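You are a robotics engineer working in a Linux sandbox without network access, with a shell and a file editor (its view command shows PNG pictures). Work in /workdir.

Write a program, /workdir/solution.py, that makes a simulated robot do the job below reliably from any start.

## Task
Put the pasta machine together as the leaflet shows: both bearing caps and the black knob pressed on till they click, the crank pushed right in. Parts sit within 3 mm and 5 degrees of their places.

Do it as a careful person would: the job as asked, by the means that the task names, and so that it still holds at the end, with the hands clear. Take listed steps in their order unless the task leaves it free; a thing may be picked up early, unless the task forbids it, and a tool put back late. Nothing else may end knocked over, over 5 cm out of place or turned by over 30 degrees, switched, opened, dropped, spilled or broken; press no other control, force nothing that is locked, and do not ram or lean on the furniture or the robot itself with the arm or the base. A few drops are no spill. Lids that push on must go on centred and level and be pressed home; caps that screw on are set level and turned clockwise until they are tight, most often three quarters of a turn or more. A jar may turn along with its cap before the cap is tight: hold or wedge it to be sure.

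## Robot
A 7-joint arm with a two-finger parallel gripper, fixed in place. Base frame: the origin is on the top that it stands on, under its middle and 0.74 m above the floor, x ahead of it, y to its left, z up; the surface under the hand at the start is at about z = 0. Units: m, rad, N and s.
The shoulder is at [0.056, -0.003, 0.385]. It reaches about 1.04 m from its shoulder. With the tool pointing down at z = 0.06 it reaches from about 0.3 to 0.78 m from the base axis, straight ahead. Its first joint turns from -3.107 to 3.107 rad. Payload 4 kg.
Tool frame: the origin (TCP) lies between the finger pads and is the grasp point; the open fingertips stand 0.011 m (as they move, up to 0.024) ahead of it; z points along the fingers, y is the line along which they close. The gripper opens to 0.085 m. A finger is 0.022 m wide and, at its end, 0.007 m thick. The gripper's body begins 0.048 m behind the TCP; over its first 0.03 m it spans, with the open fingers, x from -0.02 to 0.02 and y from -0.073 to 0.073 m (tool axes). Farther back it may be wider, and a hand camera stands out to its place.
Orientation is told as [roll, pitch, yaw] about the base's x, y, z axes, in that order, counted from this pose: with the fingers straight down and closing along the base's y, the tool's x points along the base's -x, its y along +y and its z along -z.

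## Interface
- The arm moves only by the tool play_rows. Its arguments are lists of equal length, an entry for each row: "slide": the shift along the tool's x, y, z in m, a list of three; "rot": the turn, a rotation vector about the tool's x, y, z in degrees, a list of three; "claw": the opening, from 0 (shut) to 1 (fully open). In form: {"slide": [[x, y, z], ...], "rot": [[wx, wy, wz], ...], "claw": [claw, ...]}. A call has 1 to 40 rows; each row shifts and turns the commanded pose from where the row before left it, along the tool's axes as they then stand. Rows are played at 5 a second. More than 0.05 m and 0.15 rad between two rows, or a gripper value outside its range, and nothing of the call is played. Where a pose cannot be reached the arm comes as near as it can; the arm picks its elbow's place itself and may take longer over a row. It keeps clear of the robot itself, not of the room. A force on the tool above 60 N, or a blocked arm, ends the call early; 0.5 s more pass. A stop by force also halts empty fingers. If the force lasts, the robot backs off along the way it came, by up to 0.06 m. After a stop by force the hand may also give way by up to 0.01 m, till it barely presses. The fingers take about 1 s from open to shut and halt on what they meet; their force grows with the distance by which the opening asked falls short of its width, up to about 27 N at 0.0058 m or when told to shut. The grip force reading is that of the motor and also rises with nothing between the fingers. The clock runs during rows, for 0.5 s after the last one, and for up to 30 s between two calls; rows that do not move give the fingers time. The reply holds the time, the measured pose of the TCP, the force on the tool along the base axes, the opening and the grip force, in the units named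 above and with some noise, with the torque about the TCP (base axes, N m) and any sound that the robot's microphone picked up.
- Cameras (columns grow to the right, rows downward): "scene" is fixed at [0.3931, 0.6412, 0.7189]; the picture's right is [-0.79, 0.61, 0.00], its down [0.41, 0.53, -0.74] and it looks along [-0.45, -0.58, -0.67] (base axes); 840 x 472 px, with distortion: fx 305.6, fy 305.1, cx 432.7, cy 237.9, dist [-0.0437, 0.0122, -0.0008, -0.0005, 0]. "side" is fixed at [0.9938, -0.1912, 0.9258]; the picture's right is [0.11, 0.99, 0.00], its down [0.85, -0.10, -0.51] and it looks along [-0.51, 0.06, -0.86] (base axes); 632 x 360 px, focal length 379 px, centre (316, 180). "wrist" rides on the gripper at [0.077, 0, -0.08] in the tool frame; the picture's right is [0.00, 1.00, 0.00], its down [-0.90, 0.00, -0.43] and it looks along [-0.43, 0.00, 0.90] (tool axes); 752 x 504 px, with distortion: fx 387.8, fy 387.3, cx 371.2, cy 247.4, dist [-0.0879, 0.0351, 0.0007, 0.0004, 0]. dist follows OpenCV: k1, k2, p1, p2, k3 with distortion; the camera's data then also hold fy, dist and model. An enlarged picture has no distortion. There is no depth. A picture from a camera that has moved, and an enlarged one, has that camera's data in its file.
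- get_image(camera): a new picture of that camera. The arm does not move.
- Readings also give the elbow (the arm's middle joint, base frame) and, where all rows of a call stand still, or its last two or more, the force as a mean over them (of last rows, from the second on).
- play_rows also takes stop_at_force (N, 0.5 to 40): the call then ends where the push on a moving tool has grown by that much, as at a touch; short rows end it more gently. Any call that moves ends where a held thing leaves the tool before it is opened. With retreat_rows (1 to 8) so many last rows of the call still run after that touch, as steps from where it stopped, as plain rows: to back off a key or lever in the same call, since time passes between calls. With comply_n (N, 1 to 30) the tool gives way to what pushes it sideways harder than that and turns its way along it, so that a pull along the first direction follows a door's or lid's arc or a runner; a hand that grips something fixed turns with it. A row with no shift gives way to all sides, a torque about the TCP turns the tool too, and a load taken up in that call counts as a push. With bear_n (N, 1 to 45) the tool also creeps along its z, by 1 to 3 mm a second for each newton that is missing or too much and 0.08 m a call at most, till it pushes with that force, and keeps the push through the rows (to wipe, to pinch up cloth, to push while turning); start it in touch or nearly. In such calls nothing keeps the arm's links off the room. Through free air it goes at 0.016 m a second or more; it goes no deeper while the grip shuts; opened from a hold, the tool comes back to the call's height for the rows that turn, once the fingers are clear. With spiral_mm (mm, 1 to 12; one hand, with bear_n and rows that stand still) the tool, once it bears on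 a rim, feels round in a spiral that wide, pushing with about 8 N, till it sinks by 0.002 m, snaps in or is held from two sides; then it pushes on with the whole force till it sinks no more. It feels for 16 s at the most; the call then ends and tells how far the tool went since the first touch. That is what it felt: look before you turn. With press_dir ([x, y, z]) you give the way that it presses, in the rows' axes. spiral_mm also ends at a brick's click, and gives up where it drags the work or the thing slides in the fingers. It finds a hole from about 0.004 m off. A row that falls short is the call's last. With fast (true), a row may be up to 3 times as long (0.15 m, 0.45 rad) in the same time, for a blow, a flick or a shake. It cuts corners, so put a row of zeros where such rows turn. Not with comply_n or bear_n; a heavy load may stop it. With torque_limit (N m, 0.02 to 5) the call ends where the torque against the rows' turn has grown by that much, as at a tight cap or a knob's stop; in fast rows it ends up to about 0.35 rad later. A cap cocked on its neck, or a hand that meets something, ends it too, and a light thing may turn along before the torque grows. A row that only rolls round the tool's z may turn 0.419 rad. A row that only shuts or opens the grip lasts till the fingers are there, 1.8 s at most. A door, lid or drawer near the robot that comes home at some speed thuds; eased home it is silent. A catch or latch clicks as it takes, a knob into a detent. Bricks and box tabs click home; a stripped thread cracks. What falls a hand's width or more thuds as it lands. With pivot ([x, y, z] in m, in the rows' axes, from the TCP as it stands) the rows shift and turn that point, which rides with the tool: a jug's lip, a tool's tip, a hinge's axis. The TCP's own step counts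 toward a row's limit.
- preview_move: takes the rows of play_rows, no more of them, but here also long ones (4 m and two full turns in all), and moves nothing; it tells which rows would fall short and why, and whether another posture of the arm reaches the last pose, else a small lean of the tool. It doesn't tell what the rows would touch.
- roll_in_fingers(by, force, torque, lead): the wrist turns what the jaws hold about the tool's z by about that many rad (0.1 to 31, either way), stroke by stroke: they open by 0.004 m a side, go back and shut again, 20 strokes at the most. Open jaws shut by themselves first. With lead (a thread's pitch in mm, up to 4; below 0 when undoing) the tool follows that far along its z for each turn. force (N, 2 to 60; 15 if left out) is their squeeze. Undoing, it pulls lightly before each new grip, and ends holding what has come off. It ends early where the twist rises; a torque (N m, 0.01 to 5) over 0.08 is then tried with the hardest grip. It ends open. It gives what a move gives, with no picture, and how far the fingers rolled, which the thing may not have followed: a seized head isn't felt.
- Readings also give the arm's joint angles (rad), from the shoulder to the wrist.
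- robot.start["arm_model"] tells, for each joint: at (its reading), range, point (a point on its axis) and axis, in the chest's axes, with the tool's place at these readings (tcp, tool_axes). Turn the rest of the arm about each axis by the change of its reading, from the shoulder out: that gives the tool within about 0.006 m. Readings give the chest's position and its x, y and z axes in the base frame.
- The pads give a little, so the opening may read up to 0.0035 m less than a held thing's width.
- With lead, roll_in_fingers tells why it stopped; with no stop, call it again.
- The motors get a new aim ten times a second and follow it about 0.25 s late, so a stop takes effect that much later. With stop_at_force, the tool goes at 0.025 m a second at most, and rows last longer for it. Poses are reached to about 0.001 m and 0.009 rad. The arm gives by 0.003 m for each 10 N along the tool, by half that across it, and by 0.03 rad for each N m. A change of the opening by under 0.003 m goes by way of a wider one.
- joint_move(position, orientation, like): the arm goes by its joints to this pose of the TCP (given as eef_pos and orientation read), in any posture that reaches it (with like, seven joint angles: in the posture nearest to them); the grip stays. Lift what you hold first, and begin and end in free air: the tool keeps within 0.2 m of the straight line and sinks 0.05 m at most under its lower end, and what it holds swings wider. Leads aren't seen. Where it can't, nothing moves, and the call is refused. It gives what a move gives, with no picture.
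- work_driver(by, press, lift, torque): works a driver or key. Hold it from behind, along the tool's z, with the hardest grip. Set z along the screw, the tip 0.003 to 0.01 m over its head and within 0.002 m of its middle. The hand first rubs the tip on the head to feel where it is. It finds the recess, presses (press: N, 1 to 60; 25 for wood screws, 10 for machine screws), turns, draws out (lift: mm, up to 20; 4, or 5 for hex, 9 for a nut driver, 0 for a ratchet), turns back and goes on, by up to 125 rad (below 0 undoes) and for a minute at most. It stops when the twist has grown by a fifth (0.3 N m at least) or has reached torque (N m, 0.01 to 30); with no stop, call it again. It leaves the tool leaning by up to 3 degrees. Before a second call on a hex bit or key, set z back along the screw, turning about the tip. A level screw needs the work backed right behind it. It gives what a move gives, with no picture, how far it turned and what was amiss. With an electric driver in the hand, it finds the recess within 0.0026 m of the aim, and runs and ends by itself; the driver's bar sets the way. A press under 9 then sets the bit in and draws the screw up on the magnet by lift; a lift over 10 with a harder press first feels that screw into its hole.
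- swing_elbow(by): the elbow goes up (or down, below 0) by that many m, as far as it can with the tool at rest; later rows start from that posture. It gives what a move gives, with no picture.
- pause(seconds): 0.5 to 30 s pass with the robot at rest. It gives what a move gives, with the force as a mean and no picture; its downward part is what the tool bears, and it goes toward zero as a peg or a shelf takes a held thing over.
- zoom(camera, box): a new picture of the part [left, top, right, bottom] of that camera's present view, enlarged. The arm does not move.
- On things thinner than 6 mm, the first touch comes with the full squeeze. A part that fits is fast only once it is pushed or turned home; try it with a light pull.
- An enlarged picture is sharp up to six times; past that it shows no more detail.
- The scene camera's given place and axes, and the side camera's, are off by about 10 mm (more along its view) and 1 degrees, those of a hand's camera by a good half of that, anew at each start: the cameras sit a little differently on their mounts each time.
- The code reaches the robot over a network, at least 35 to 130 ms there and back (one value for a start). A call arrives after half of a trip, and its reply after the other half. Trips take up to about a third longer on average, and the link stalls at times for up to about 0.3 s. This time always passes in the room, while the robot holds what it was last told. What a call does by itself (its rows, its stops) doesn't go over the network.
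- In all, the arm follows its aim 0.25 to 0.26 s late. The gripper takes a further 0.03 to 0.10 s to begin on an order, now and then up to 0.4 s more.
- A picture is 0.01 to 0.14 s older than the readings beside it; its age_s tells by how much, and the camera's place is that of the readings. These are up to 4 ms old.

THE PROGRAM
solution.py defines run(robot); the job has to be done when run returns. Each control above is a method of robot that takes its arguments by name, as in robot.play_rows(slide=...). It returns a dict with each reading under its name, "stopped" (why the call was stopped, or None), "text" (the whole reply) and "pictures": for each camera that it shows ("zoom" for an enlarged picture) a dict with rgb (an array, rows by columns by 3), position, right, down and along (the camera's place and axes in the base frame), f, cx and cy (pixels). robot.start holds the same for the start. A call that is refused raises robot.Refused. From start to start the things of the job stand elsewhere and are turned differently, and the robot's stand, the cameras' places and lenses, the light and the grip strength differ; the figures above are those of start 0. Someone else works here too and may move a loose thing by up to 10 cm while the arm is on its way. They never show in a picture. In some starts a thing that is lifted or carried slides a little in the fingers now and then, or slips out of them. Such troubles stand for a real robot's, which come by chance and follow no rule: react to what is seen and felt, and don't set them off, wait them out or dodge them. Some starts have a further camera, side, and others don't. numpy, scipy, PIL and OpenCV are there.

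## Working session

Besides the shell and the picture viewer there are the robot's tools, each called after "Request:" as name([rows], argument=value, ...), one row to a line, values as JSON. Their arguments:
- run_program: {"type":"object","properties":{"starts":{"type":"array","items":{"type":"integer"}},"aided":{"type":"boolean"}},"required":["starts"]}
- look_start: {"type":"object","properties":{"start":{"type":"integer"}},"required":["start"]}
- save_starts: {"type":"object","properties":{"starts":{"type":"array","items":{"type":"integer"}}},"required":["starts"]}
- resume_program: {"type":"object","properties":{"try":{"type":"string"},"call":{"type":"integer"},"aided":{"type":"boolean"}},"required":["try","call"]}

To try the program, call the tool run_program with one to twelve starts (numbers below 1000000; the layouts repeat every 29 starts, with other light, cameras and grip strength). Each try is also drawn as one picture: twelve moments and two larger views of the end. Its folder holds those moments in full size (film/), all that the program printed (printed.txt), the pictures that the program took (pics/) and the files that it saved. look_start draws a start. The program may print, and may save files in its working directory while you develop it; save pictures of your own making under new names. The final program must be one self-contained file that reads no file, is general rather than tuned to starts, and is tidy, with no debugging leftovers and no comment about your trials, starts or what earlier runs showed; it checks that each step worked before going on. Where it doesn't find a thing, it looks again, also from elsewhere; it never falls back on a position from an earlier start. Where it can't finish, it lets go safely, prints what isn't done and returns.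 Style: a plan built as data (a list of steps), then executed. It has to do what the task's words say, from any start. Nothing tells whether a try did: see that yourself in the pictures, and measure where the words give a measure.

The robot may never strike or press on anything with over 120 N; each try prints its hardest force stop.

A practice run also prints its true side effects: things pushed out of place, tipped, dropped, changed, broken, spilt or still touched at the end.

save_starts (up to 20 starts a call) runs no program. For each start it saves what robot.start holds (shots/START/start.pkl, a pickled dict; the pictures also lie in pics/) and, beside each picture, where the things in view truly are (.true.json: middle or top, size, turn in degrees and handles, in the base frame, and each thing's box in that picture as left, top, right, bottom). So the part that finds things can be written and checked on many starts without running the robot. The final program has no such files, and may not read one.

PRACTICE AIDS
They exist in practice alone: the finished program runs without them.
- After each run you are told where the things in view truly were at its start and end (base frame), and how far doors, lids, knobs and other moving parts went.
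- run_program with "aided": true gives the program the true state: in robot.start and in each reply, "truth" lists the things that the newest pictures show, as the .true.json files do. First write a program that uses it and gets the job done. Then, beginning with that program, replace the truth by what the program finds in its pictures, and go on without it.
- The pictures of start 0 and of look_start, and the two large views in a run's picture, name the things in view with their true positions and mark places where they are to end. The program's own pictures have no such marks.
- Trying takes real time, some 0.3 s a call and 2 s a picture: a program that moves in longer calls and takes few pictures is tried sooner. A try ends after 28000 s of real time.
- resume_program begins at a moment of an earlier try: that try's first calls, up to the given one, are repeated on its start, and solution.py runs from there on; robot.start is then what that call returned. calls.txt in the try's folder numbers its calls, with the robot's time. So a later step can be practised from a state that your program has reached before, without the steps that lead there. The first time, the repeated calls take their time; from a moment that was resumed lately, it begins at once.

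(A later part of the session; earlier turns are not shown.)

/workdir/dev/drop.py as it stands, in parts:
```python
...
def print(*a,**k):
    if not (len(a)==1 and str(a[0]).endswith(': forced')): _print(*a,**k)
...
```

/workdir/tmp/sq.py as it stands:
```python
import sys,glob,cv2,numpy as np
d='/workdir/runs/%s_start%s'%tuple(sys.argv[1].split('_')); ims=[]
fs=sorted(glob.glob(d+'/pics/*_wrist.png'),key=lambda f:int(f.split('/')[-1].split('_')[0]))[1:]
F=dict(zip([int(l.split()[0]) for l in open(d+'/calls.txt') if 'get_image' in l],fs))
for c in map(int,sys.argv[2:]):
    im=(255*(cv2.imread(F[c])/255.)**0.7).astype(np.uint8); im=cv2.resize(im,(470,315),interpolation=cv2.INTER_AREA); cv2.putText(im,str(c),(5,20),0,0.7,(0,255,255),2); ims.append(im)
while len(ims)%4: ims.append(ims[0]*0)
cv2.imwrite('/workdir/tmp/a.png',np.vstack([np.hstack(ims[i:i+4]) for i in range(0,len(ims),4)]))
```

Request:
run_program(starts=[612,613,614,615,616,617,618,619,620,621,622,623], aided=false)

```text
start 612: the program ran to its end; ended at 1116 s after 673 calls; force stops 0; side effects: none; picture: runs/046_start612/film.png
truly, at the start (base frame, m): crumb tray middle [0.342, 0.151, 0.01], turned 125.0 degrees; scraper middle [0.781, -0.273, 0.012], turned 149.0 degrees; steel roller middle [0.666, -0.322, 0.02], turned 48.0 degrees; scraper middle [0.718, -0.297, 0.012], turned 134.0 degrees; steel roller middle [0.625, -0.366, 0.02], turned 48.0 degrees; hopper middle [0.599, -0.474, 0.023], turned 128.0 degrees; hopper lid middle [0.331, 0.029, 0.017], turned 131.0 degrees; noodle attachment middle [0.238, 0.003, 0.026], turned 133.0 degrees; crank middle [0.137, -0.2, 0.009], turned 144.0 degrees; bearing cap middle [0.554, -0.072, 0.021], turned -129.0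 degrees; bearing cap middle [0.438, 0.029, 0.021], turned -147.0 degrees; gap knob middle [0.645, -0.112, 0.01], turned -47.0 degrees
truly, at the end (base frame, m): crumb tray middle [0.435, -0.18, 0.02], turned -45.0 degrees; scraper middle [0.444, -0.171, 0.078], turned -45.0 degrees; steel roller middle [0.444, -0.171, 0.095], turned -135.0 degrees; scraper middle [0.426, -0.191, 0.078], turned 135.0 degrees; steel roller middle [0.426, -0.191, 0.095], turned 45.0 degrees; hopper middle [0.435, -0.18, 0.136], turned 135.0 degrees; hopper lid middle [0.436, -0.18, 0.169], turned 135.0 degrees; noodle attachment middle [0.486, -0.13, 0.066], turned 135.0 degrees; crank middle [0.329, -0.056, 0.056], turned 135.0 degrees; bearing cap middle [0.376, -0.121, 0.122], turned 135.0 degrees; bearing cap middle [0.494, -0.24, 0.122], turned 135.0 degrees; gap knob middle [0.523, -0.269, 0.105], turned -70.0 degrees; pasta machine frame middle [0.455, -0.172, 0.058], turned 135.0 degrees
lid onto the hopper: it is not where it was
noodle attachment onto the front pins: it slipped out of the fingers
The pasta machine is put together.

start 613: the program ran to its end; ended at 923 s after 606 calls; force stops 0; side effects: none; picture: runs/046_start613/film.png
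truly, at the start (base frame, m): crumb tray middle [0.377, 0.093, 0.01], turned 136.0 degrees; scraper middle [0.78, -0.252, 0.012], turned 137.0 degrees; steel roller middle [0.659, -0.342, 0.02], turned 43.0 degrees; scraper middle [0.73, -0.277, 0.012], turned 134.0 degrees; steel roller middle [0.614, -0.382, 0.02], turned 43.0 degrees; hopper middle [0.584, -0.46, 0.023], turned 134.0 degrees; hopper lid middle [0.326, 0.016, 0.017], turned 133.0 degrees; noodle attachment middle [0.25, -0.024, 0.026], turned 134.0 degrees; crank middle [0.198, -0.252, 0.009], turned 135.0 degrees; bearing cap middle [0.565, -0.051, 0.021], turned -137.0 degrees; bearing cap middle [0.466, -0.01, 0.021], turned -145.0 degrees; gap knob middle [0.616, -0.089, 0.01], turned -25.0 degrees; leaflet middle [0.441, -0.56, 0.133], turned 140.0 degrees; pasta machine frame middle [0.455, -0.172, 0.058], turned 135.0 degrees; roller rest middle [0.637, -0.362, 0.007], turned 133.0 degrees
truly, at the end (base frame, m): crumb tray middle [0.436, -0.181, 0.02], turned -45.0 degrees; scraper middle [0.444, -0.17, 0.078], turned -45.0 degrees; steel roller middle [0.444, -0.171, 0.095], turned -135.0 degrees; scraper middle [0.426, -0.19, 0.078], turned 135.0 degrees; steel roller middle [0.424, -0.189, 0.095], turned 45.0 degrees; hopper middle [0.435, -0.18, 0.137], turned 135.0 degrees; hopper lid middle [0.434, -0.18, 0.169], turned -45.0 degrees; noodle attachment middle [0.485, -0.129, 0.066], turned 135.0 degrees; crank middle [0.329, -0.056, 0.056], turned 135.0 degrees; bearing cap middle [0.376, -0.121, 0.122], turned 135.0 degrees; bearing cap middle [0.495, -0.24, 0.123], turned 135.0 degrees; gap knob middle [0.523, -0.269, 0.105], turned -55.0 degrees; pasta machine frame middle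 [0.455, -0.172, 0.058], turned 135.0 degrees
rear scraper into its slots: it is not where it was
The pasta machine is put together.

start 614: the program ran to its end; ended at 856 s after 582 calls; force stops 0; side effects: none; picture: runs/046_start614/film.png
truly, at the start (base frame, m): crumb tray middle [0.372, 0.121, 0.01], turned 130.0 degrees; scraper middle [0.767, -0.26, 0.012], turned 142.0 degrees; steel roller middle [0.656, -0.342, 0.02], turned 55.0 degrees; scraper middle [0.715, -0.307, 0.012], turned 140.0 degrees; steel roller middle [0.622, -0.391, 0.02], turned 55.0 degrees; hopper middle [0.483, -0.378, 0.023], turned 134.0 degrees; hopper lid middle [0.313, 0.043, 0.017], turned 133.0 degrees; noodle attachment middle [0.242, 0.008, 0.026], turned 135.0 degrees; crank middle [0.182, -0.107, 0.009], turned 114.0 degrees; bearing cap middle [0.588, -0.085, 0.021], turned -135.0 degrees; bearing cap middle [0.473, 0.033, 0.021], turned -142.0 degrees; gap knob middle [0.682, -0.157, 0.01], turned -70.0 degrees; pasta machine frame middle [0.455, -0.172, 0.058], turned 135.0 degrees; roller rest middle [0.639, -0.366, 0.007], turned 145.0 degrees; leaflet middle [0.34, -0.481, 0.133], turned 134.0 degrees
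truly, at the end (base frame, m): crumb tray middle [0.436, -0.181, 0.02], turned -45.0 degrees; scraper middle [0.444, -0.17, 0.078], turned -45.0 degrees; steel roller middle [0.445, -0.171, 0.095], turned -135.0 degrees; scraper middle [0.426, -0.19, 0.078], turned 135.0 degrees; steel roller middle [0.425, -0.19, 0.095], turned 45.0 degrees; hopper middle [0.435, -0.18, 0.136], turned 135.0 degrees; hopper lid middle [0.435, -0.18, 0.169], turned -45.0 degrees; noodle attachment middle [0.485, -0.129, 0.066], turned 135.0 degrees; crank middle [0.329, -0.056, 0.056], turned 135.0 degrees; bearing cap middle [0.376, -0.121, 0.122], turned 136.0 degrees; bearing cap middle [0.494, -0.24, 0.122], turned 135.0 degrees; gap knob middle [0.523, -0.269, 0.105], turned -101.0 degrees; pasta machine frame middle [0.455, -0.172, 0.058], turned 135.0 degrees
The pasta machine is put together.

start 615: the program ran to its end; ended at 1492 s after 805 calls; force stops 0; side effects: none; picture: runs/046_start615/film.png
truly, at the start (base frame, m): crumb tray middle [0.211, 0.336, 0.01], turned -170.0 degrees; scraper middle [0.693, 0.378, 0.012], turned 179.0 degrees; steel roller middle [0.687, 0.227, 0.02], turned 98.0 degrees; scraper middle [0.687, 0.311, 0.012], turned 169.0 degrees; steel roller middle [0.696, 0.168, 0.02], turned 98.0 degrees; hopper middle [0.622, 0.039, 0.023], turned 177.0 degrees; hopper lid middle [0.122, 0.251, 0.017], turned -180.0 degrees; noodle attachment middle [0.192, 0.157, 0.026], turned 167.0 degrees; crank middle [0.286, -0.025, 0.009], turned -148.0 degrees; bearing cap middle [0.47, 0.345, 0.021], turned -118.0 degrees; bearing cap middle [0.352, 0.318, 0.021], turned -76.0 degrees; gap knob middle [0.54, 0.356,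 0.01], turned -4.0 degrees; pasta machine frame middle [0.444, 0.2, 0.058], turned -180.0 degrees; roller rest middle [0.692, 0.198, 0.007], turned -172.0 degrees; leaflet middle [0.642, -0.132, 0.133], turned 173.0 degrees
truly, at the end (base frame, m): crumb tray middle [0.436, 0.181, 0.02], turned -180.0 degrees; scraper middle [0.435, 0.193, 0.078], turned -180.0 degrees; steel roller middle [0.435, 0.193, 0.095], turned -90.0 degrees; scraper middle [0.436, 0.166, 0.078], turned 0.0 degrees; steel roller middle [0.436, 0.166, 0.095], turned 90.0 degrees; hopper middle [0.435, 0.18, 0.136], turned -180.0 degrees; hopper lid middle [0.435, 0.18, 0.169], turned -180.0 degrees; noodle attachment middle [0.435, 0.252, 0.066], turned -180.0 degrees; crank middle [0.272, 0.192, 0.056], turned -180.0 degrees; bearing cap middle [0.351, 0.18, 0.122], turned 180.0 degrees; bearing cap middle [0.519, 0.18, 0.122], turned -180.0 degrees; gap knob middle [0.56, 0.18, 0.105], turned -42.0 degrees; pasta machine frame middle [0.444, 0.2, 0.058], turned -180.0 degrees
rear scraper into its slots: it slipped out of the fingers
rear scraper into its slots: it slipped out of the fingers
The pasta machine is put together.

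start 616: the program ran to its end; ended at 759 s after 553 calls; force stops 0; side effects: none; picture: runs/046_start616/film.png
truly, at the start (base frame, m): crumb tray middle [0.415, 0.103, 0.01], turned 135.0 degrees; scraper middle [0.751, -0.246, 0.012], turned 133.0 degrees; steel roller middle [0.666, -0.322, 0.02], turned 51.0 degrees; scraper middle [0.716, -0.274, 0.012], turned 138.0 degrees; steel roller middle [0.629, -0.368, 0.02], turned 51.0 degrees; hopper middle [0.586, -0.484, 0.023], turned 146.0 degrees; hopper lid middle [0.325, 0.03, 0.017], turned 129.0 degrees; noodle attachment middle [0.192, 0.022, 0.026], turned 131.0 degrees; crank middle [0.158, -0.211, 0.009], turned 167.0 degrees; bearing cap middle [0.587, -0.059, 0.021], turned -149.0 degrees; bearing cap middle [0.497, -0.025, 0.021], turned -126.0 degrees; gap knob middle [0.675, -0.142, 0.01], turned -52.0 degrees; pasta machine frame middle [0.455, -0.172, 0.058], turned 135.0 degrees
truly, at the end (base frame, m): crumb tray middle [0.435, -0.18, 0.02], turned 135.0 degrees; scraper middle [0.445, -0.17, 0.078], turned 135.0 degrees; steel roller middle [0.445, -0.17, 0.095], turned -135.0 degrees; scraper middle [0.425, -0.19, 0.078], turned 135.0 degrees; steel roller middle [0.425, -0.19, 0.095], turned 45.0 degrees; hopper middle [0.435, -0.18, 0.136], turned 135.0 degrees; hopper lid middle [0.436, -0.18, 0.169], turned 135.0 degrees; noodle attachment middle [0.485, -0.129, 0.066], turned 135.0 degrees; crank middle [0.33, -0.055, 0.056], turned 135.0 degrees; bearing cap middle [0.376, -0.121, 0.122], turned 135.0 degrees; bearing cap middle [0.494, -0.24, 0.122], turned 135.0 degrees; gap knob middle [0.523, -0.268, 0.105], turned -75.0 degrees; pasta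 machine frame middle [0.455, -0.172, 0.058], turned 135.0 degrees
The pasta machine is put together.

start 617: the program ran to its end; ended at 1204 s after 457 calls; force stops 0; side effects: mill scraper on the floor; picture: runs/046_start617/film.png
truly, at the start (base frame, m): crumb tray middle [0.396, 0.097, 0.01], turned 127.0 degrees; scraper middle [0.756, -0.234, 0.012], turned 147.0 degrees; steel roller middle [0.646, -0.326, 0.02], turned 60.0 degrees; scraper middle [0.712, -0.282, 0.012], turned 138.0 degrees; steel roller middle [0.616, -0.378, 0.02], turned 60.0 degrees; hopper middle [0.534, -0.47, 0.023], turned 125.0 degrees; hopper lid middle [0.329, 0.032, 0.017], turned 131.0 degrees; noodle attachment middle [0.231, -0.012, 0.026], turned 138.0 degrees; crank middle [0.194, -0.111, 0.009], turned 130.0 degrees; bearing cap middle [0.54, -0.081, 0.021], turned -116.0 degrees; bearing cap middle [0.513, -0.001, 0.021], turned -142.0 degrees; gap knob middle [0.617, -0.134, 0.01], turned -43.0 degrees; pasta machine frame middle [0.455, -0.172, 0.058], turned 135.0 degrees; roller rest middle [0.631, -0.352, 0.007], turned 150.0 degrees
truly, at the end (base frame, m): crumb tray middle [0.436, -0.181, 0.02], turned 135.0 degrees; scraper middle [0.842, 0.169, -0.728], turned -57.0 degrees; steel roller middle [0.646, -0.326, 0.02], turned 60.0 degrees; scraper middle [0.425, -0.19, 0.078], turned 135.0 degrees; steel roller middle [0.616, -0.378, 0.02], turned 60.0 degrees; hopper middle [0.534, -0.47, 0.023], turned 125.0 degrees; hopper lid middle [0.329, 0.032, 0.017], turned 131.0 degrees; noodle attachment middle [0.231, -0.012, 0.026], turned 138.0 degrees; crank middle [0.194, -0.111, 0.009], turned 130.0 degrees; bearing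 cap middle [0.54, -0.081, 0.021], turned -116.0 degrees; bearing cap middle [0.513, -0.001, 0.021], turned -142.0 degrees; gap knob middle [0.617, -0.134, 0.01], turned -43.0 degrees; pasta machine frame middle [0.455, -0.172, 0.058], turned 135.0 degrees; roller rest middle [0.631, -0.352, 0.007], turned 150.0 degrees; leaflet middle [0.26, -0.454, 0.133], turned 131.0 degrees
front scraper into its slots: it slipped out of the fingers
front scraper into its slots: the scraper was not found
front scraper into its slots: the scraper was not found
front scraper into its slots: the scraper was not found
Giving up: the scraper was not found
Not done: front scraper into its slots
Not done: rear roller into its slots
Not done: front roller into its slots
Not done: left bearing cap on till it clicks
Not done: right bearing cap on till it clicks
Not done: hopper onto the pins of the caps
Not done: lid onto the hopper
Not done: noodle attachment onto the front pins
Not done: crank right into its socket
Not done: knob on till it clicks

start 618: the program ran to its end; ended at 926 s after 584 calls; force stops 0; side effects: none; picture: runs/046_start618/film.png
truly, at the start (base frame, m): crumb tray middle [0.346, 0.157, 0.01], turned 137.0 degrees; scraper middle [0.743, -0.241, 0.012], turned 142.0 degrees; steel roller middle [0.671, -0.344, 0.02], turned 54.0 degrees; scraper middle [0.709, -0.283, 0.012], turned 134.0 degrees; steel roller middle [0.635, -0.393, 0.02], turned 54.0 degrees; hopper middle [0.488, -0.418, 0.023], turned 121.0 degrees; hopper lid middle [0.327, 0.044, 0.017], turned 139.0 degrees; noodle attachment middle [0.235, -0.014, 0.026], turned 145.0 degrees; crank middle [0.138, -0.163, 0.009], turned 129.0 degrees; bearing cap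 middle [0.578, -0.088, 0.021], turned -132.0 degrees; bearing cap middle [0.505, 0.027, 0.021], turned -120.0 degrees; gap knob middle [0.655, -0.147, 0.01], turned -53.0 degrees
truly, at the end (base frame, m): crumb tray middle [0.435, -0.18, 0.02], turned -45.0 degrees; scraper middle [0.444, -0.17, 0.078], turned 135.0 degrees; steel roller middle [0.444, -0.171, 0.095], turned -135.0 degrees; scraper middle [0.425, -0.19, 0.078], turned 135.0 degrees; steel roller middle [0.425, -0.19, 0.095], turned 45.0 degrees; hopper middle [0.435, -0.18, 0.136], turned 135.0 degrees; hopper lid middle [0.434, -0.18, 0.169], turned 135.0 degrees; noodle attachment middle [0.486, -0.13, 0.066], turned 135.0 degrees; crank middle [0.329, -0.056, 0.056], turned 135.0 degrees; bearing cap middle [0.494, -0.24, 0.122], turned 135.0 degrees; bearing cap middle [0.376, -0.121, 0.122], turned 135.0 degrees; gap knob middle [0.523, -0.269, 0.105], turned -83.0 degrees; pasta machine frame middle [0.455, -0.172, 0.058], turned 135.0 degrees
right bearing cap on till it clicks: there is no way to hold it
The pasta machine is put together.

start 619: the program ran to its end; ended at 1004 s after 640 calls; force stops 0; side effects: none; picture: runs/046_start619/film.png
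truly, at the start (base frame, m): crumb tray middle [0.368, 0.147, 0.01], turned 136.0 degrees; scraper middle [0.749, -0.226, 0.012], turned 127.0 degrees; steel roller middle [0.695, -0.34, 0.02], turned 46.0 degrees; scraper middle [0.727, -0.286, 0.012], turned 137.0 degrees; steel roller middle [0.653, -0.383, 0.02], turned 46.0 degrees; hopper middle [0.562, -0.485, 0.023], turned 140.0 degrees; hopper lid middle [0.322, 0.042, 0.017], turned 138.0 degrees; noodle attachment middle [0.237, -0.024, 0.026], turned 130.0 degrees; crank middle [0.144, -0.241, 0.009], turned 171.0 degrees; bearing cap middle [0.584, -0.084, 0.021], turned -168.0 degrees; bearing cap middle [0.491, 0.01, 0.021], turned -116.0 degrees; gap knob middle [0.625, -0.167, 0.01], turned -43.0 degrees
truly, at the end (base frame, m): crumb tray middle [0.435, -0.181, 0.02], turned -45.0 degrees; scraper middle [0.445, -0.17, 0.078], turned 135.0 degrees; steel roller middle [0.444, -0.171, 0.095], turned -135.0 degrees; scraper middle [0.425, -0.19, 0.078], turned 135.0 degrees; steel roller middle [0.425, -0.19, 0.095], turned 45.0 degrees; hopper middle [0.435, -0.18, 0.137], turned 135.0 degrees; hopper lid middle [0.435, -0.18, 0.169], turned -45.0 degrees; noodle attachment middle [0.485, -0.129, 0.066], turned 135.0 degrees; crank middle [0.329, -0.055, 0.056], turned 135.0 degrees; bearing cap middle [0.376, -0.12, 0.123], turned 135.0 degrees; bearing cap middle [0.494, -0.24, 0.122], turned 135.0 degrees; gap knob middle [0.523, -0.269, 0.105], turned -73.0 degrees; pasta machine frame middle [0.455, -0.172, 0.058], turned 135.0 degrees
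lid onto the hopper: there is no clear way
lid onto the hopper: it is not where it was
The pasta machine is put together.

start 620: the program ran to its end; ended at 1619 s after 855 calls; force stops 0; side effects: none; picture: runs/046_start620/film.png
truly, at the start (base frame, m): crumb tray middle [0.371, 0.119, 0.01], turned 128.0 degrees; scraper middle [0.744, -0.236, 0.012], turned 123.0 degrees; steel roller middle [0.65, -0.334, 0.02], turned 61.0 degrees; scraper middle [0.704, -0.286, 0.012], turned 140.0 degrees; steel roller middle [0.621, -0.387, 0.02], turned 61.0 degrees; hopper middle [0.481, -0.474, 0.023], turned 133.0 degrees; hopper lid middle [0.287, 0.071, 0.017], turned 139.0 degrees; noodle attachment middle [0.194, 0.032, 0.026], turned 125.0 degrees; crank middle [0.132, -0.201, 0.009], turned 159.0 degrees; bearing cap middle [0.583, -0.098, 0.021], turned -115.0 degrees; bearing cap middle [0.465, -0.021, 0.021], turned -139.0 degrees; gap knob middle [0.625, -0.151, 0.01], turned -16.0 degrees; pasta machine frame middle [0.455, -0.172, 0.058], turned 135.0 degrees
truly, at the end (base frame, m): crumb tray middle [0.435, -0.18, 0.02], turned -45.0 degrees; scraper middle [0.444, -0.17, 0.078], turned 135.0 degrees; steel roller middle [0.425, -0.19, 0.095], turned 45.0 degrees; scraper middle [0.425, -0.19, 0.078], turned -45.0 degrees; steel roller middle [0.444, -0.171, 0.095], turned -135.0 degrees; hopper middle [0.435, -0.18, 0.137], turned 135.0 degrees; hopper lid middle [0.435, -0.18, 0.169], turned -45.0 degrees; noodle attachment middle [0.485, -0.129, 0.066], turned 135.0 degrees; crank middle [0.329, -0.056, 0.056], turned 135.0 degrees; bearing cap middle [0.376, -0.121, 0.122], turned 135.0 degrees; bearing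 cap middle [0.495, -0.24, 0.123], turned 135.0 degrees; gap knob middle [0.523, -0.269, 0.105], turned -46.0 degrees; pasta machine frame middle [0.455, -0.172, 0.058], turned 135.0 degrees
rear scraper into its slots: it slipped out of the fingers
rear scraper into its slots: it slipped out of the fingers
rear scraper into its slots: it is no longer in the fingers
rear scraper into its slots: it slipped out of the fingers
rear scraper into its slots: the fingers did not close on it
The pasta machine is put together.

start 621: the program ran to its end; ended at 1004 s after 620 calls; force stops 0; side effects: none; picture: runs/046_start621/film.png
truly, at the start (base frame, m): crumb tray middle [0.404, 0.103, 0.01], turned 139.0 degrees; scraper middle [0.755, -0.251, 0.012], turned 138.0 degrees; steel roller middle [0.654, -0.323, 0.02], turned 64.0 degrees; scraper middle [0.716, -0.288, 0.012], turned 135.0 degrees; steel roller middle [0.628, -0.377, 0.02], turned 64.0 degrees; hopper middle [0.474, -0.416, 0.023], turned 142.0 degrees; hopper lid middle [0.286, 0.083, 0.017], turned 133.0 degrees; noodle attachment middle [0.237, -0.003, 0.026], turned 130.0 degrees; crank middle [0.18, -0.188, 0.009], turned 113.0 degrees; bearing cap middle [0.616, -0.096, 0.021], turned -142.0 degrees; bearing cap middle [0.53, 0.004, 0.021], turned -114.0 degrees; gap knob middle [0.61, -0.159, 0.01], turned -52.0 degrees; pasta machine frame middle [0.455, -0.172, 0.058], turned 135.0 degrees; roller rest middle [0.641, -0.349, 0.007], turned 154.0 degrees
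truly, at the end (base frame, m): crumb tray middle [0.435, -0.182, 0.02], turned 135.0 degrees; scraper middle [0.444, -0.17, 0.078], turned 135.0 degrees; steel roller middle [0.425, -0.19, 0.095], turned 45.0 degrees; scraper middle [0.425, -0.19, 0.078], turned 135.0 degrees; steel roller middle [0.444, -0.171, 0.095], turned -135.0 degrees; hopper middle [0.434, -0.18, 0.136], turned 135.0 degrees; hopper lid middle [0.434, -0.18, 0.169], turned 135.0 degrees; noodle attachment middle [0.485, -0.129, 0.066], turned 135.0 degrees; crank middle [0.329, -0.056, 0.056], turned 135.0 degrees; bearing cap middle [0.376, -0.121, 0.122], turned 135.0 degrees; bearing cap middle [0.494, -0.24, 0.122], turned 135.0 degrees; gap knob middle [0.523, -0.269, 0.105], turned -83.0 degrees; pasta machine frame middle [0.455, -0.172, 0.058], turned 135.0 degrees
The pasta machine is put together.

start 622: the program ran to its end; ended at 740 s after 527 calls; force stops 0; side effects: none; picture: runs/046_start622/film.png
truly, at the start (base frame, m): crumb tray middle [0.4, 0.109, 0.01], turned 129.0 degrees; scraper middle [0.738, -0.256, 0.012], turned 136.0 degrees; steel roller middle [0.693, -0.348, 0.02], turned 38.0 degrees; scraper middle [0.732, -0.299, 0.012], turned 136.0 degrees; steel roller middle [0.645, -0.385, 0.02], turned 38.0 degrees; hopper middle [0.577, -0.451, 0.023], turned 125.0 degrees; hopper lid middle [0.295, 0.06, 0.017], turned 147.0 degrees; noodle attachment middle [0.241, -0.019, 0.026], turned 128.0 degrees; crank middle [0.145, -0.227, 0.009], turned 107.0 degrees; bearing cap middle [0.583, -0.075, 0.021], turned -134.0 degrees; bearing cap middle [0.531, -0.011, 0.021], turned -173.0 degrees; gap knob middle [0.625, -0.133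, 0.01], turned -63.0 degrees; leaflet middle [0.388, -0.554, 0.133], turned 130.0 degrees; pasta machine frame middle [0.455, -0.172, 0.058], turned 135.0 degrees
truly, at the end (base frame, m): crumb tray middle [0.436, -0.179, 0.02], turned 135.0 degrees; scraper middle [0.426, -0.19, 0.078], turned 135.0 degrees; steel roller middle [0.444, -0.171, 0.095], turned -135.0 degrees; scraper middle [0.444, -0.17, 0.078], turned 135.0 degrees; steel roller middle [0.425, -0.19, 0.095], turned 45.0 degrees; hopper middle [0.435, -0.18, 0.136], turned 135.0 degrees; hopper lid middle [0.435, -0.18, 0.169], turned 135.0 degrees; noodle attachment middle [0.485, -0.129, 0.066], turned 135.0 degrees; crank middle [0.329, -0.056, 0.056], turned 135.0 degrees; bearing cap middle [0.376, -0.121, 0.122], turned 135.0 degrees; bearing cap middle [0.494, -0.24, 0.122], turned 135.0 degrees; gap knob middle [0.523, -0.269, 0.105], turned -91.0 degrees; pasta machine frame middle [0.455, -0.172, 0.058], turned 135.0 degrees
The pasta machine is put together.

start 623: the program ran to its end; ended at 1034 s after 591 calls; force stops 0; side effects: none; picture: runs/046_start623/film.png
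truly, at the start (base frame, m): crumb tray middle [0.403, 0.109, 0.01], turned 132.0 degrees; scraper middle [0.768, -0.255, 0.012], turned 120.0 degrees; steel roller middle [0.655, -0.349, 0.02], turned 36.0 degrees; scraper middle [0.708, -0.303, 0.012], turned 140.0 degrees; steel roller middle [0.607, -0.384, 0.02], turned 36.0 degrees; hopper middle [0.472, -0.42, 0.023], turned 116.0 degrees; hopper lid middle [0.311, 0.038, 0.017], turned 125.0 degrees; noodle attachment middle [0.199, 0.021, 0.026], turned 128.0 degrees; crank middle [0.185, -0.146, 0.009], turned 116.0 degrees; bearing cap middle [0.592, -0.096, 0.021], turned -147.0 degrees; bearing cap middle [0.484, 0.004, 0.021], turned -119.0 degrees; gap knob middle [0.675, -0.163, 0.01], turned -15.0 degrees
truly, at the end (base frame, m): crumb tray middle [0.435, -0.181, 0.02], turned 135.0 degrees; scraper middle [0.445, -0.171, 0.078], turned -45.0 degrees; steel roller middle [0.444, -0.171, 0.095], turned -135.0 degrees; scraper middle [0.425, -0.19, 0.078], turned 135.0 degrees; steel roller middle [0.424, -0.189, 0.095], turned 45.0 degrees; hopper middle [0.435, -0.18, 0.137], turned 135.0 degrees; hopper lid middle [0.435, -0.18, 0.169], turned -45.0 degrees; noodle attachment middle [0.486, -0.13, 0.066], turned 135.0 degrees; crank middle [0.329, -0.056, 0.056], turned 135.0 degrees; bearing cap middle [0.375, -0.121, 0.123], turned 135.0 degrees; bearing cap middle [0.494, -0.24, 0.122], turned 135.0 degrees; gap knob middle [0.523, -0.269, 0.105], turned -38.0 degrees; pasta machine frame middle [0.455, -0.172, 0.058], turned 135.0 degrees
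crumb tray between the rails: it is no longer in the fingers
noodle attachment onto the front pins: it slipped out of the fingers
The pasta machine is put together.
```

```bash
cd /workdir && cmp solution.py tmp/final_046.py && cat runs/046_start617/printed.txt && sed -n 95,175p runs/046_start617/calls.txt | cut -c1-150; ls runs/046_start617 runs/046_start617/film
```

```text
front scraper into its slots: it slipped out of the fingers
front scraper into its slots: the scraper was not found
front scraper into its slots: the scraper was not found
front scraper into its slots: the scraper was not found
Giving up: the scraper was not found
Not done: front scraper into its slots
Not done: rear roller into its slots
Not done: front roller into its slots
Not done: left bearing cap on till it clicks
Not done: right bearing cap on till it clicks
Not done: hopper onto the pins of the caps
Not done: lid onto the hopper
Not done: noodle attachment onto the front pins
Not done: crank right into its socket
Not done: knob on till it clicks
95 161.4 s play_rows
96 161.5 s get_image
97 164.7 s play_rows
98 167.3 s joint_move
99 169.7 s joint_move
100 170.6 s play_rows
101 170.7 s get_image
102 172.1 s play_rows
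103 172.2 s get_image
104 173.1 s play_rows
105 173.8 s play_rows
106 174.6 s play_rows
107 175.3 s play_rows
108 176.1 s play_rows
109 177.6 s play_rows
110 177.7 s get_image
111 180.6 s play_rows
112 182.3 s play_rows
113 182.4 s get_image
114 183.9 s play_rows
115 185.0 s play_rows
116 186.5 s play_rows
117 187.9 s joint_move
118 189.4 s play_rows
119 189.5 s get_image
120 192.2 s joint_move
121 194.4 s joint_move
122 194.5 s get_image
123 197.9 s joint_move
124 200.2 s joint_move
125 200.2 s get_image
126 201.7 s play_rows
127 203.0 s joint_move
128 203.7 s play_rows
129 204.5 s play_rows
130 204.5 s get_image
131 206.6 s play_rows
132 207.4 s play_rows
133 208.5 s play_rows
134 209.5 s play_rows
135 209.5 s get_image
136 211.7 s play_rows
137 212.8 s joint_move
138 216.2 s play_rows
139 219.8 s joint_move
140 222.2 s joint_move
141 224.0 s play_rows
142 224.0 s get_image
143 226.6 s joint_move
144 228.4 s joint_move
145 228.5 s get_image
146 230.5 s joint_move
147 230.5 s get_image
148 243.6 s joint_move
149 247.4 s joint_move
150 247.4 s get_image
151 250.6 s joint_move
152 252.7 s joint_move
153 252.7 s get_image
154 255.8 s joint_move
155 258.6 s joint_move
156 258.6 s get_image
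157 260.2 s joint_move
158 260.3 s get_image
159 263.2 s joint_move
160 265.8 s joint_move
161 265.8 s get_image
162 268.2 s joint_move
163 270.1 s joint_move
164 270.1 s get_image
165 292.0 s joint_move
166 298.5 s joint_move
167 298.6 s get_image
168 301.5 s joint_move
169 303.8 s joint_move
170 303.9 s get_image
171 306.7 s joint_move
172 309.0 s joint_move
173 309.1 s get_image
174 312.1 s joint_move
175 314.5 s joint_move
runs/046_start617:
calls.txt
film
film.png
pics
printed.txt
solution.py

runs/046_start617/film:
00_0s.png
01_30s.png
02_92s.png
03_122s.png
04_170s.png
05_216s.png
06_347s.png
07_443s.png
08_623s.png
09_829s.png
10_1082s.png
11_1204s.png
```

View /workdir/runs/046_start617/film.png

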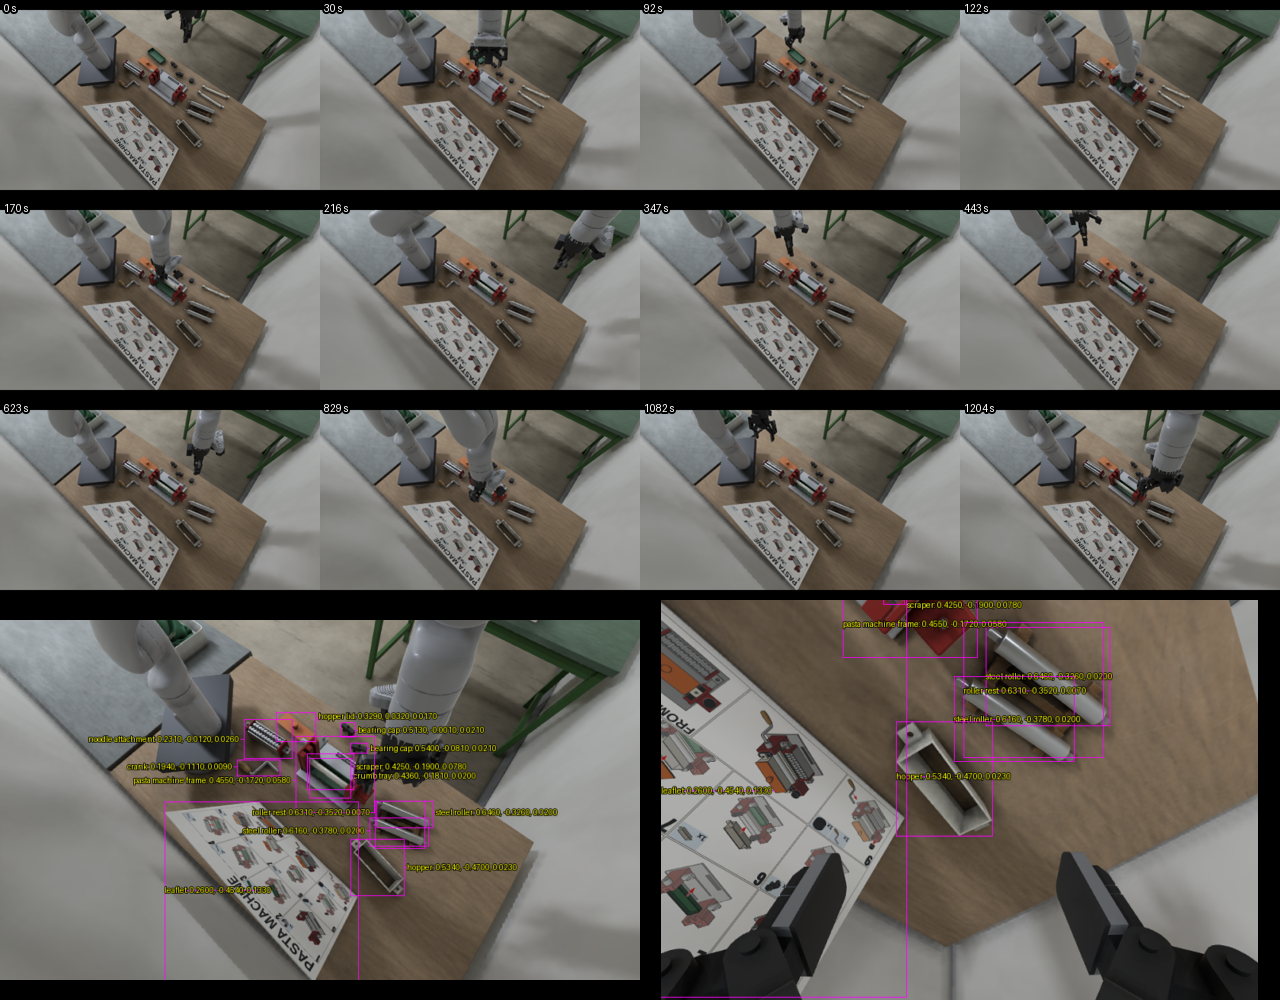

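```bash
cd /workdir && cat src/40_arm.py; python3 - <<'EOF'
import cv2,numpy as np
a=[cv2.imread('runs/046_start617/film/'+n) for n in ('04_170s.png','05_216s.png')]
print(a[0].shape)
cv2.imwrite('tmp/b.png',np.vstack(a))
EOF
python3 tmp/sq.py 046_617 125 130 135 142
```

```text
# ---------------------------------------------------------------- the arm

SHOULDER = np.array([0.06, 0.0, 0.385])
UPPER_ARM, FOREARM, WRIST_TO_TCP = 0.4208, 0.3143, 0.3095
WRIST_RANGE, FOLDED = (0.256, 0.722), 0.2     # from the shoulder, and at least from the first joint's axis
JOINT_RANGE = np.array([[-2.6, 2.6], [-0.25, 2], [-3, 3], [0.1, 2.5], [-2.3, 2.3], [-1.95, 1.95], [-2.92, 2.92]])
STRAIGHT_WRIST = 0.25
TOOL_DOWN = turn(X, 180)


def wrist_of(T):
    return T[:3, 3] - WRIST_TO_TCP * T[:3, 2]


def joints_for(T, near=np.zeros(7)):
    """The joint angles that reach a tool pose with the elbow straight up, and the wrist twisted least from `near`."""
    x, y, z = wrist_of(T) - SHOULDER
    span = np.clip(norm([x, y, z]), 0.2, UPPER_ARM + FOREARM - 1e-4)
    elbow = np.arccos((span ** 2 - UPPER_ARM ** 2 - FOREARM ** 2) / (2 * UPPER_ARM * FOREARM))
    lean = np.arctan2(np.hypot(x, y), z) - np.arctan2(FOREARM * np.sin(elbow), UPPER_ARM + FOREARM * np.cos(elbow))
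    heading = np.arctan2(y, x)
    W = (turn(Z, np.degrees(heading)) @ turn(Y, np.degrees(lean + elbow)))[:3, :3].T @ T[:3, :3]
    twist, bend, roll = np.arctan2(-W[1, 2], W[0, 2]), np.arccos(np.clip(W[2, 2], -1, 1)), np.arctan2(W[2, 1], W[2, 0])
    if abs(wrap(twist - near[4])) > np.pi / 2:
        twist, bend, roll = twist + np.pi, -bend, roll + np.pi
    return np.array([heading, lean, 0, elbow, near[4] + wrap(twist - near[4]), bend, near[6] + wrap(roll - near[6])])


def tool_at(joints):
    heading, lean, swivel, elbow, twist, bend, roll = np.degrees(joints)
    return (pose(SHOULDER) @ turn(Z, heading) @ turn(Y, lean) @ turn(Z, -swivel) @ pose(UP * UPPER_ARM) @ turn(Y, elbow)
            @ pose(UP * FOREARM) @ turn(Z, -twist) @ turn(Y, bend) @ turn(Z, 180 - roll) @ pose(UP * WRIST_TO_TCP))


def forearm(T):
    """Points on the forearm as the arm reaches this tool pose."""
    heading, lean = joints_for(T)[:2]
    elbow = SHOULDER + carry(turn(Z, np.degrees(heading)) @ turn(Y, np.degrees(lean)), UP * UPPER_ARM)
    return (np.linspace(wrist_of(T), elbow, 12)[:, None] + 0.055 * directions(24)).reshape(-1, 3)


def postures(path, near=np.zeros(7)):
    """The joint angles at each pose of a path that the arm follows without a break."""
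    found = []
    for T in path:
        joints = joints_for(T, near)
        if abs(joints[5]) < 0.1:
            joints[4], joints[6] = near[4], near[6] + wrap(joints[4] + joints[6] - near[4] - near[6])
        near = joints
        found.append(joints)
    return np.array(found)


def reachable(*path, leeway=0.0):
    """Whether the arm can take the first of these poses and go on through the others."""
    wrists = np.array([wrist_of(T) for T in path]) - SHOULDER
    spans, slack = norm(wrists, axis=1), leeway / 10
    if (spans.min() < WRIST_RANGE[0] - slack or spans.max() > WRIST_RANGE[1] + slack
            or norm(wrists[:, :2], axis=1).min() < FOLDED - slack):
        return False
    joints = postures(path)
    twist, bend, roll = joints[:, 4:].T
    return (np.all((JOINT_RANGE[:, 0] - leeway <= joints) & (joints <= JOINT_RANGE[:, 1] + leeway))
            and np.all((np.abs(bend) > STRAIGHT_WRIST) | (np.abs(twist + roll) < JOINT_RANGE[6, 1] + leeway)))


def within_reach(T):
    """Whether the arm can come down to this pose from above."""
    return reachable(*(raised(T, T[Z, 3] + above) for above in (0.2, 0.15, 0.1, 0.06, 0.03)), T)


def strain(T):
    """How awkward the wrist's posture is."""
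    twist, bend, roll = joints_for(T)[4:]
    return abs(roll) / 3 + max(0, abs(twist) - 1) + 0.8 * np.clip((STRAIGHT_WRIST + 0.1 - bend) / 0.2, 0, 1)


def raised(T, height):
    """The pose lifted to at least this height, and drawn in or pushed out to stay within reach."""
    T = pose(UP * max(0.0, height - T[2, 3])) @ T
    x, y, z = wrist_of(T) - SHOULDER
    near, far = np.sqrt(np.maximum(np.square(WRIST_RANGE) - z * z, FOLDED ** 2))
    return pose(np.array([x, y, 0]) * (np.clip(np.hypot(x, y), near + 1e-4, far - 1e-4) / np.hypot(x, y) - 1)) @ T


def straight(A, B, step=20.0, angle=6.0):
    """Poses from A to B along a line, at most `step` mm and `angle` degrees apart."""
    distance, turned = apart(A, B)
    count = int(np.ceil(max(distance / step, turned / angle, 1e-6)))
    return [between(A, B, (i + 1) / count) for i in range(count)]


def swung(start, end):
    """The tool's poses as the joints turn evenly from one posture to another."""
    count = int(np.abs(end - start) @ [25, 25, 10, 20, 12, 12, 8]) + 2
    return [tool_at(joints) for joints in np.linspace(start, end, count)]


class Arm:
    """Moves the tool and keeps track of the pose that was last commanded."""

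    def __init__(self, robot):
        self.robot, self.clicked = robot, False
        self.read(robot.start)
        self.aim = self.tool
        self.claw = 1.0

    def read(self, reply):
        self.reply = reply
        self.tool = pose(reply['eef_pos'], Rotation.from_euler('xyz', reply['orientation']).as_matrix()) @ turn(Y, 180)
        self.joints, self.gap = np.array(reply['joint angles']), reply['finger_gap'] / MM
        self.listen(reply)

    def listen(self, reply):
        self.clicked |= any('heard' in line and 'snap' in line for line in reply['text'].splitlines())

    def call(self, control, goal, **arguments):
        """Tells whether the arm was stopped on its way to the goal."""
        try:
            self.read(getattr(self.robot, control)(**arguments))
        except self.robot.Refused as refusal:
            raise NoWay(f'the robot refused: {refusal}') from None
        stopped = self.reply['stopped']
        self.aim = self.tool if stopped else goal
        if stopped and 'left the tool' in stopped:
            raise Slip('it slipped out of the fingers')
        return bool(stopped)

    def play(self, path, **options):
        """Follows the poses. Tells whether the arm was stopped on the way."""
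        poses = []
        for T in path:
            poses += straight(poses[-1] if poses else self.aim, T, 45, 8)
        for first in range(0, len(poses), 40):
            part = poses[first:first + 40]
            steps = np.array([to_vector(inv(a) @ b) for a, b in zip([self.aim, *part], part)])
            if self.call('play_rows', part[-1], slide=steps[:, :3].tolist(), rot=np.degrees(steps[:, 3:]).tolist(),
                         claw=[self.claw] * len(part), **options):
                return True
        return False

    def check_arrival(self):
        if self.reply['stopped']:
            raise Trouble('the arm was ' + self.reply['stopped'].split(';')[0])
        if apart(self.tool, self.aim)[0] > 12:
            self.aim = self.tool
            raise Trouble('the arm fell short')

    def go(self, path):
        if path:
            self.play(path)
            self.check_arrival()

    def feel(self, goal, pace, force):
        """Goes straight to the goal, `pace` mm a row. Tells whether a touch stopped it."""
        return self.play(straight(self.aim, goal, pace, 1), stop_at_force=force)

    def settle(self, T, tolerance=0.5, tries=4):
        """Goes to a pose close by and nudges the tool till it is there."""
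        self.go(straight(self.aim, T, 8, 3))
        for _ in range(tries):
            distance, angle = apart(self.tool, T)
            if distance < tolerance and angle < 0.6 * tolerance:
                break
            self.aim = between(self.aim, self.tool, 0.7)
            self.go([T])

    def swing(self, posture, halvings=2):
        """Turns the joints evenly to a posture, in stages that each bend away little from a straight line."""
        stages = int(np.abs(posture - self.joints) @ [0.7, 0.5, 0.5, 0.5, 0.8, 0.8, 0]) + 1
        for joints in np.linspace(self.joints, posture, stages + 1)[1:]:
            T = tool_at(joints)
            angles = Rotation.from_matrix((T @ turn(Y, 180))[:3, :3]).as_euler('xyz').tolist()
            try:
                self.call('joint_move', T, position=T[:3, 3].tolist(), orientation=angles, like=joints.tolist())
            except NoWay:
                if not halvings:
                    raise
                self.swing((self.joints + joints) / 2, halvings - 1)
                self.swing(joints, halvings - 1)
            self.check_arrival()

    def fingers(self, gap):
        """Opens or shuts the fingers to this gap, in mm."""
        claw = float(np.clip(gap / 85, 0, 1))
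        if claw != self.claw:
            self.claw = claw
            self.play([self.aim])
(400, 640, 3)
```

View /workdir/tmp/b.png

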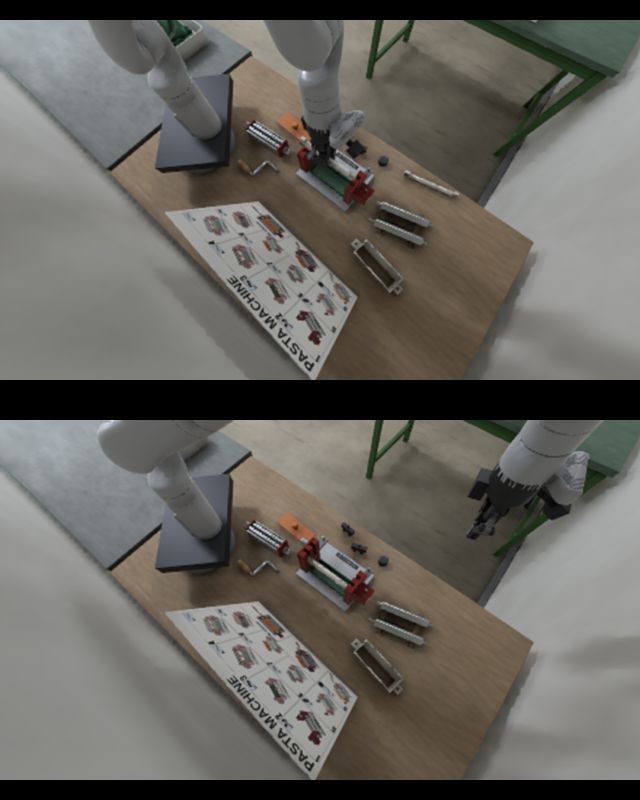

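View /workdir/tmp/a.png

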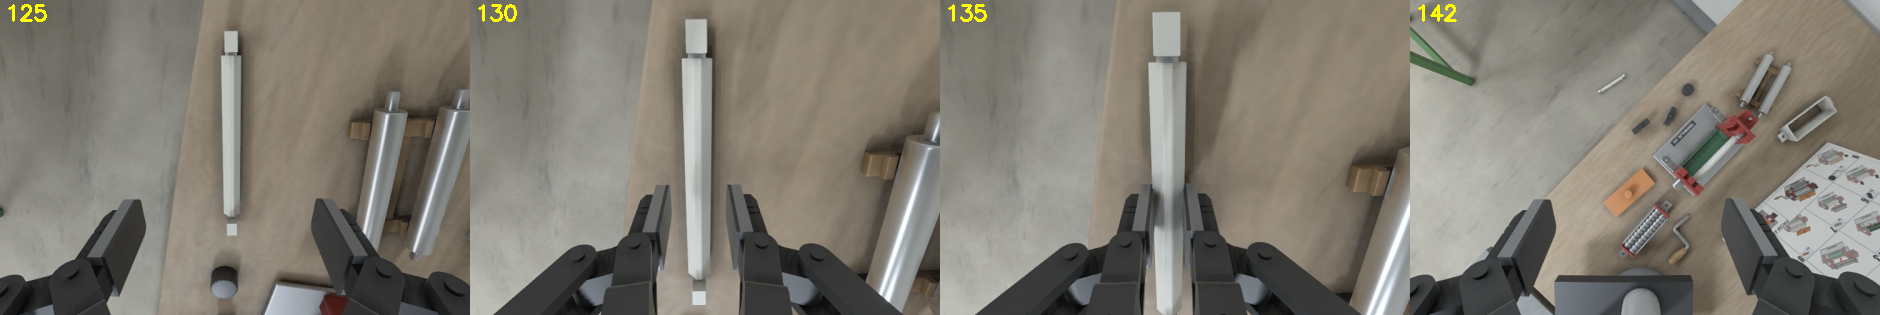

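```bash
cd /workdir && for d in runs/0{2[5-9],3[0-9],4[0-2],46}_*; do [ -f $d/printed.txt ] || continue; n=$(grep -c "slipped\|no longer" $d/printed.txt); if [ $n -gt 0 ]; then echo "$d $n $(grep "slipped\|no longer" $d/printed.txt | cut -d: -f1 | cut -c1-22 | sort | uniq -c | tr '\n' ';') $(grep -c 'not found' $d/printed.txt) $(tail -1 $d/printed.txt | cut -c1-40)"; fi; done; ls -d runs/0{2[5-9],3[0-9],4[0-2],46}_* | wc -l
```

```text
runs/029_start61 1       1 255 TROUBLE left beari; 10 Not done: knob on till it clicks.
runs/029_start62 1       1 139 TROUBLE front scra; 10 Not done: knob on till it clicks.
runs/031_start102 2       1 611 TROUBLE hopper ont;      1 769 TROUBLE noodle att; 0 The pasta machine is put together.
runs/031_start103 1       1 711 TROUBLE noodle att; 0 The pasta machine is put together.
runs/032_start211 1       1 64 TROUBLE crumb tray ; 0 The pasta machine is put together.
runs/032_start217 1       1 254 TROUBLE left beari; 0 The pasta machine is put together.
runs/032_start218 2       1 132 TROUBLE front scra;      1 231 TROUBLE front scra; 0 The pasta machine is put together.
runs/033_start220 2       1 430 TROUBLE right bear;      1 90 TROUBLE rear scrape; 0 The pasta machine is put together.
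runs/033_start227 1       1 47 TROUBLE crumb tray ; 0 The pasta machine is put together.
runs/033_start230 1       1 134 TROUBLE front scra; 0 The pasta machine is put together.
runs/034_start231 1       1 423 TROUBLE lid onto t; 0 The pasta machine is put together.
runs/034_start238 1       1 54 TROUBLE crumb tray ; 0 The pasta machine is put together.
runs/034_start267 4       1 245 TROUBLE left beari;      1 384 TROUBLE hopper ont;      1 519 TROUBLE noodle att;      1 633 TROUBLE noodle att; 0 The pasta machine is put together.
runs/035_start325 4       1 131 front scraper into;      1 185 front scraper into;      1 471 lid onto the hoppe;      1 570 noodle attachment ; 0 Not done: knob on till it clicks
runs/036_start325 1       1 trouble it is no longe; 0 trouble it is no longer in the fingers
runs/038_start401 1       1 crumb tray between the; 0 The pasta machine is put together.
runs/038_start402 1       1 hopper onto the pins o; 0 The pasta machine is put together.
runs/038_start404 3       2 front scraper into its;      1 rear scraper into its ; 0 The pasta machine is put together.
runs/038_start406 1       1 noodle attachment onto; 0 The pasta machine is put together.
runs/038_start407 4       1 crumb tray between the;      2 rear scraper into its ;      1 right bearing cap on t; 0 The pasta machine is put together.
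runs/041_start502 1       1 863 noodle attachment ; 0 The pasta machine is put together.
runs/041_start506 1       1 684 noodle attachment ; 0 The pasta machine is put together.
runs/041_start528 2       1 187 front scraper into;      1 188 front scraper into; 3 Not done: knob on till it clicks
runs/042_start600 1       1 hopper onto the pins o; 0 The pasta machine is put together.
runs/042_start602 3       2 noodle attachment onto;      1 rear scraper into its ; 0 Not done: knob on till it clicks
runs/046_start612 1       1 noodle attachment onto; 0 The pasta machine is put together.
runs/046_start615 2       2 rear scraper into its ; 0 The pasta machine is put together.
runs/046_start617 1       1 front scraper into its; 4 Not done: knob on till it clicks
runs/046_start620 4       4 rear scraper into its ; 0 The pasta machine is put together.
runs/046_start623 2       1 crumb tray between the;      1 noodle attachment onto; 0 The pasta machine is put together.
116
```

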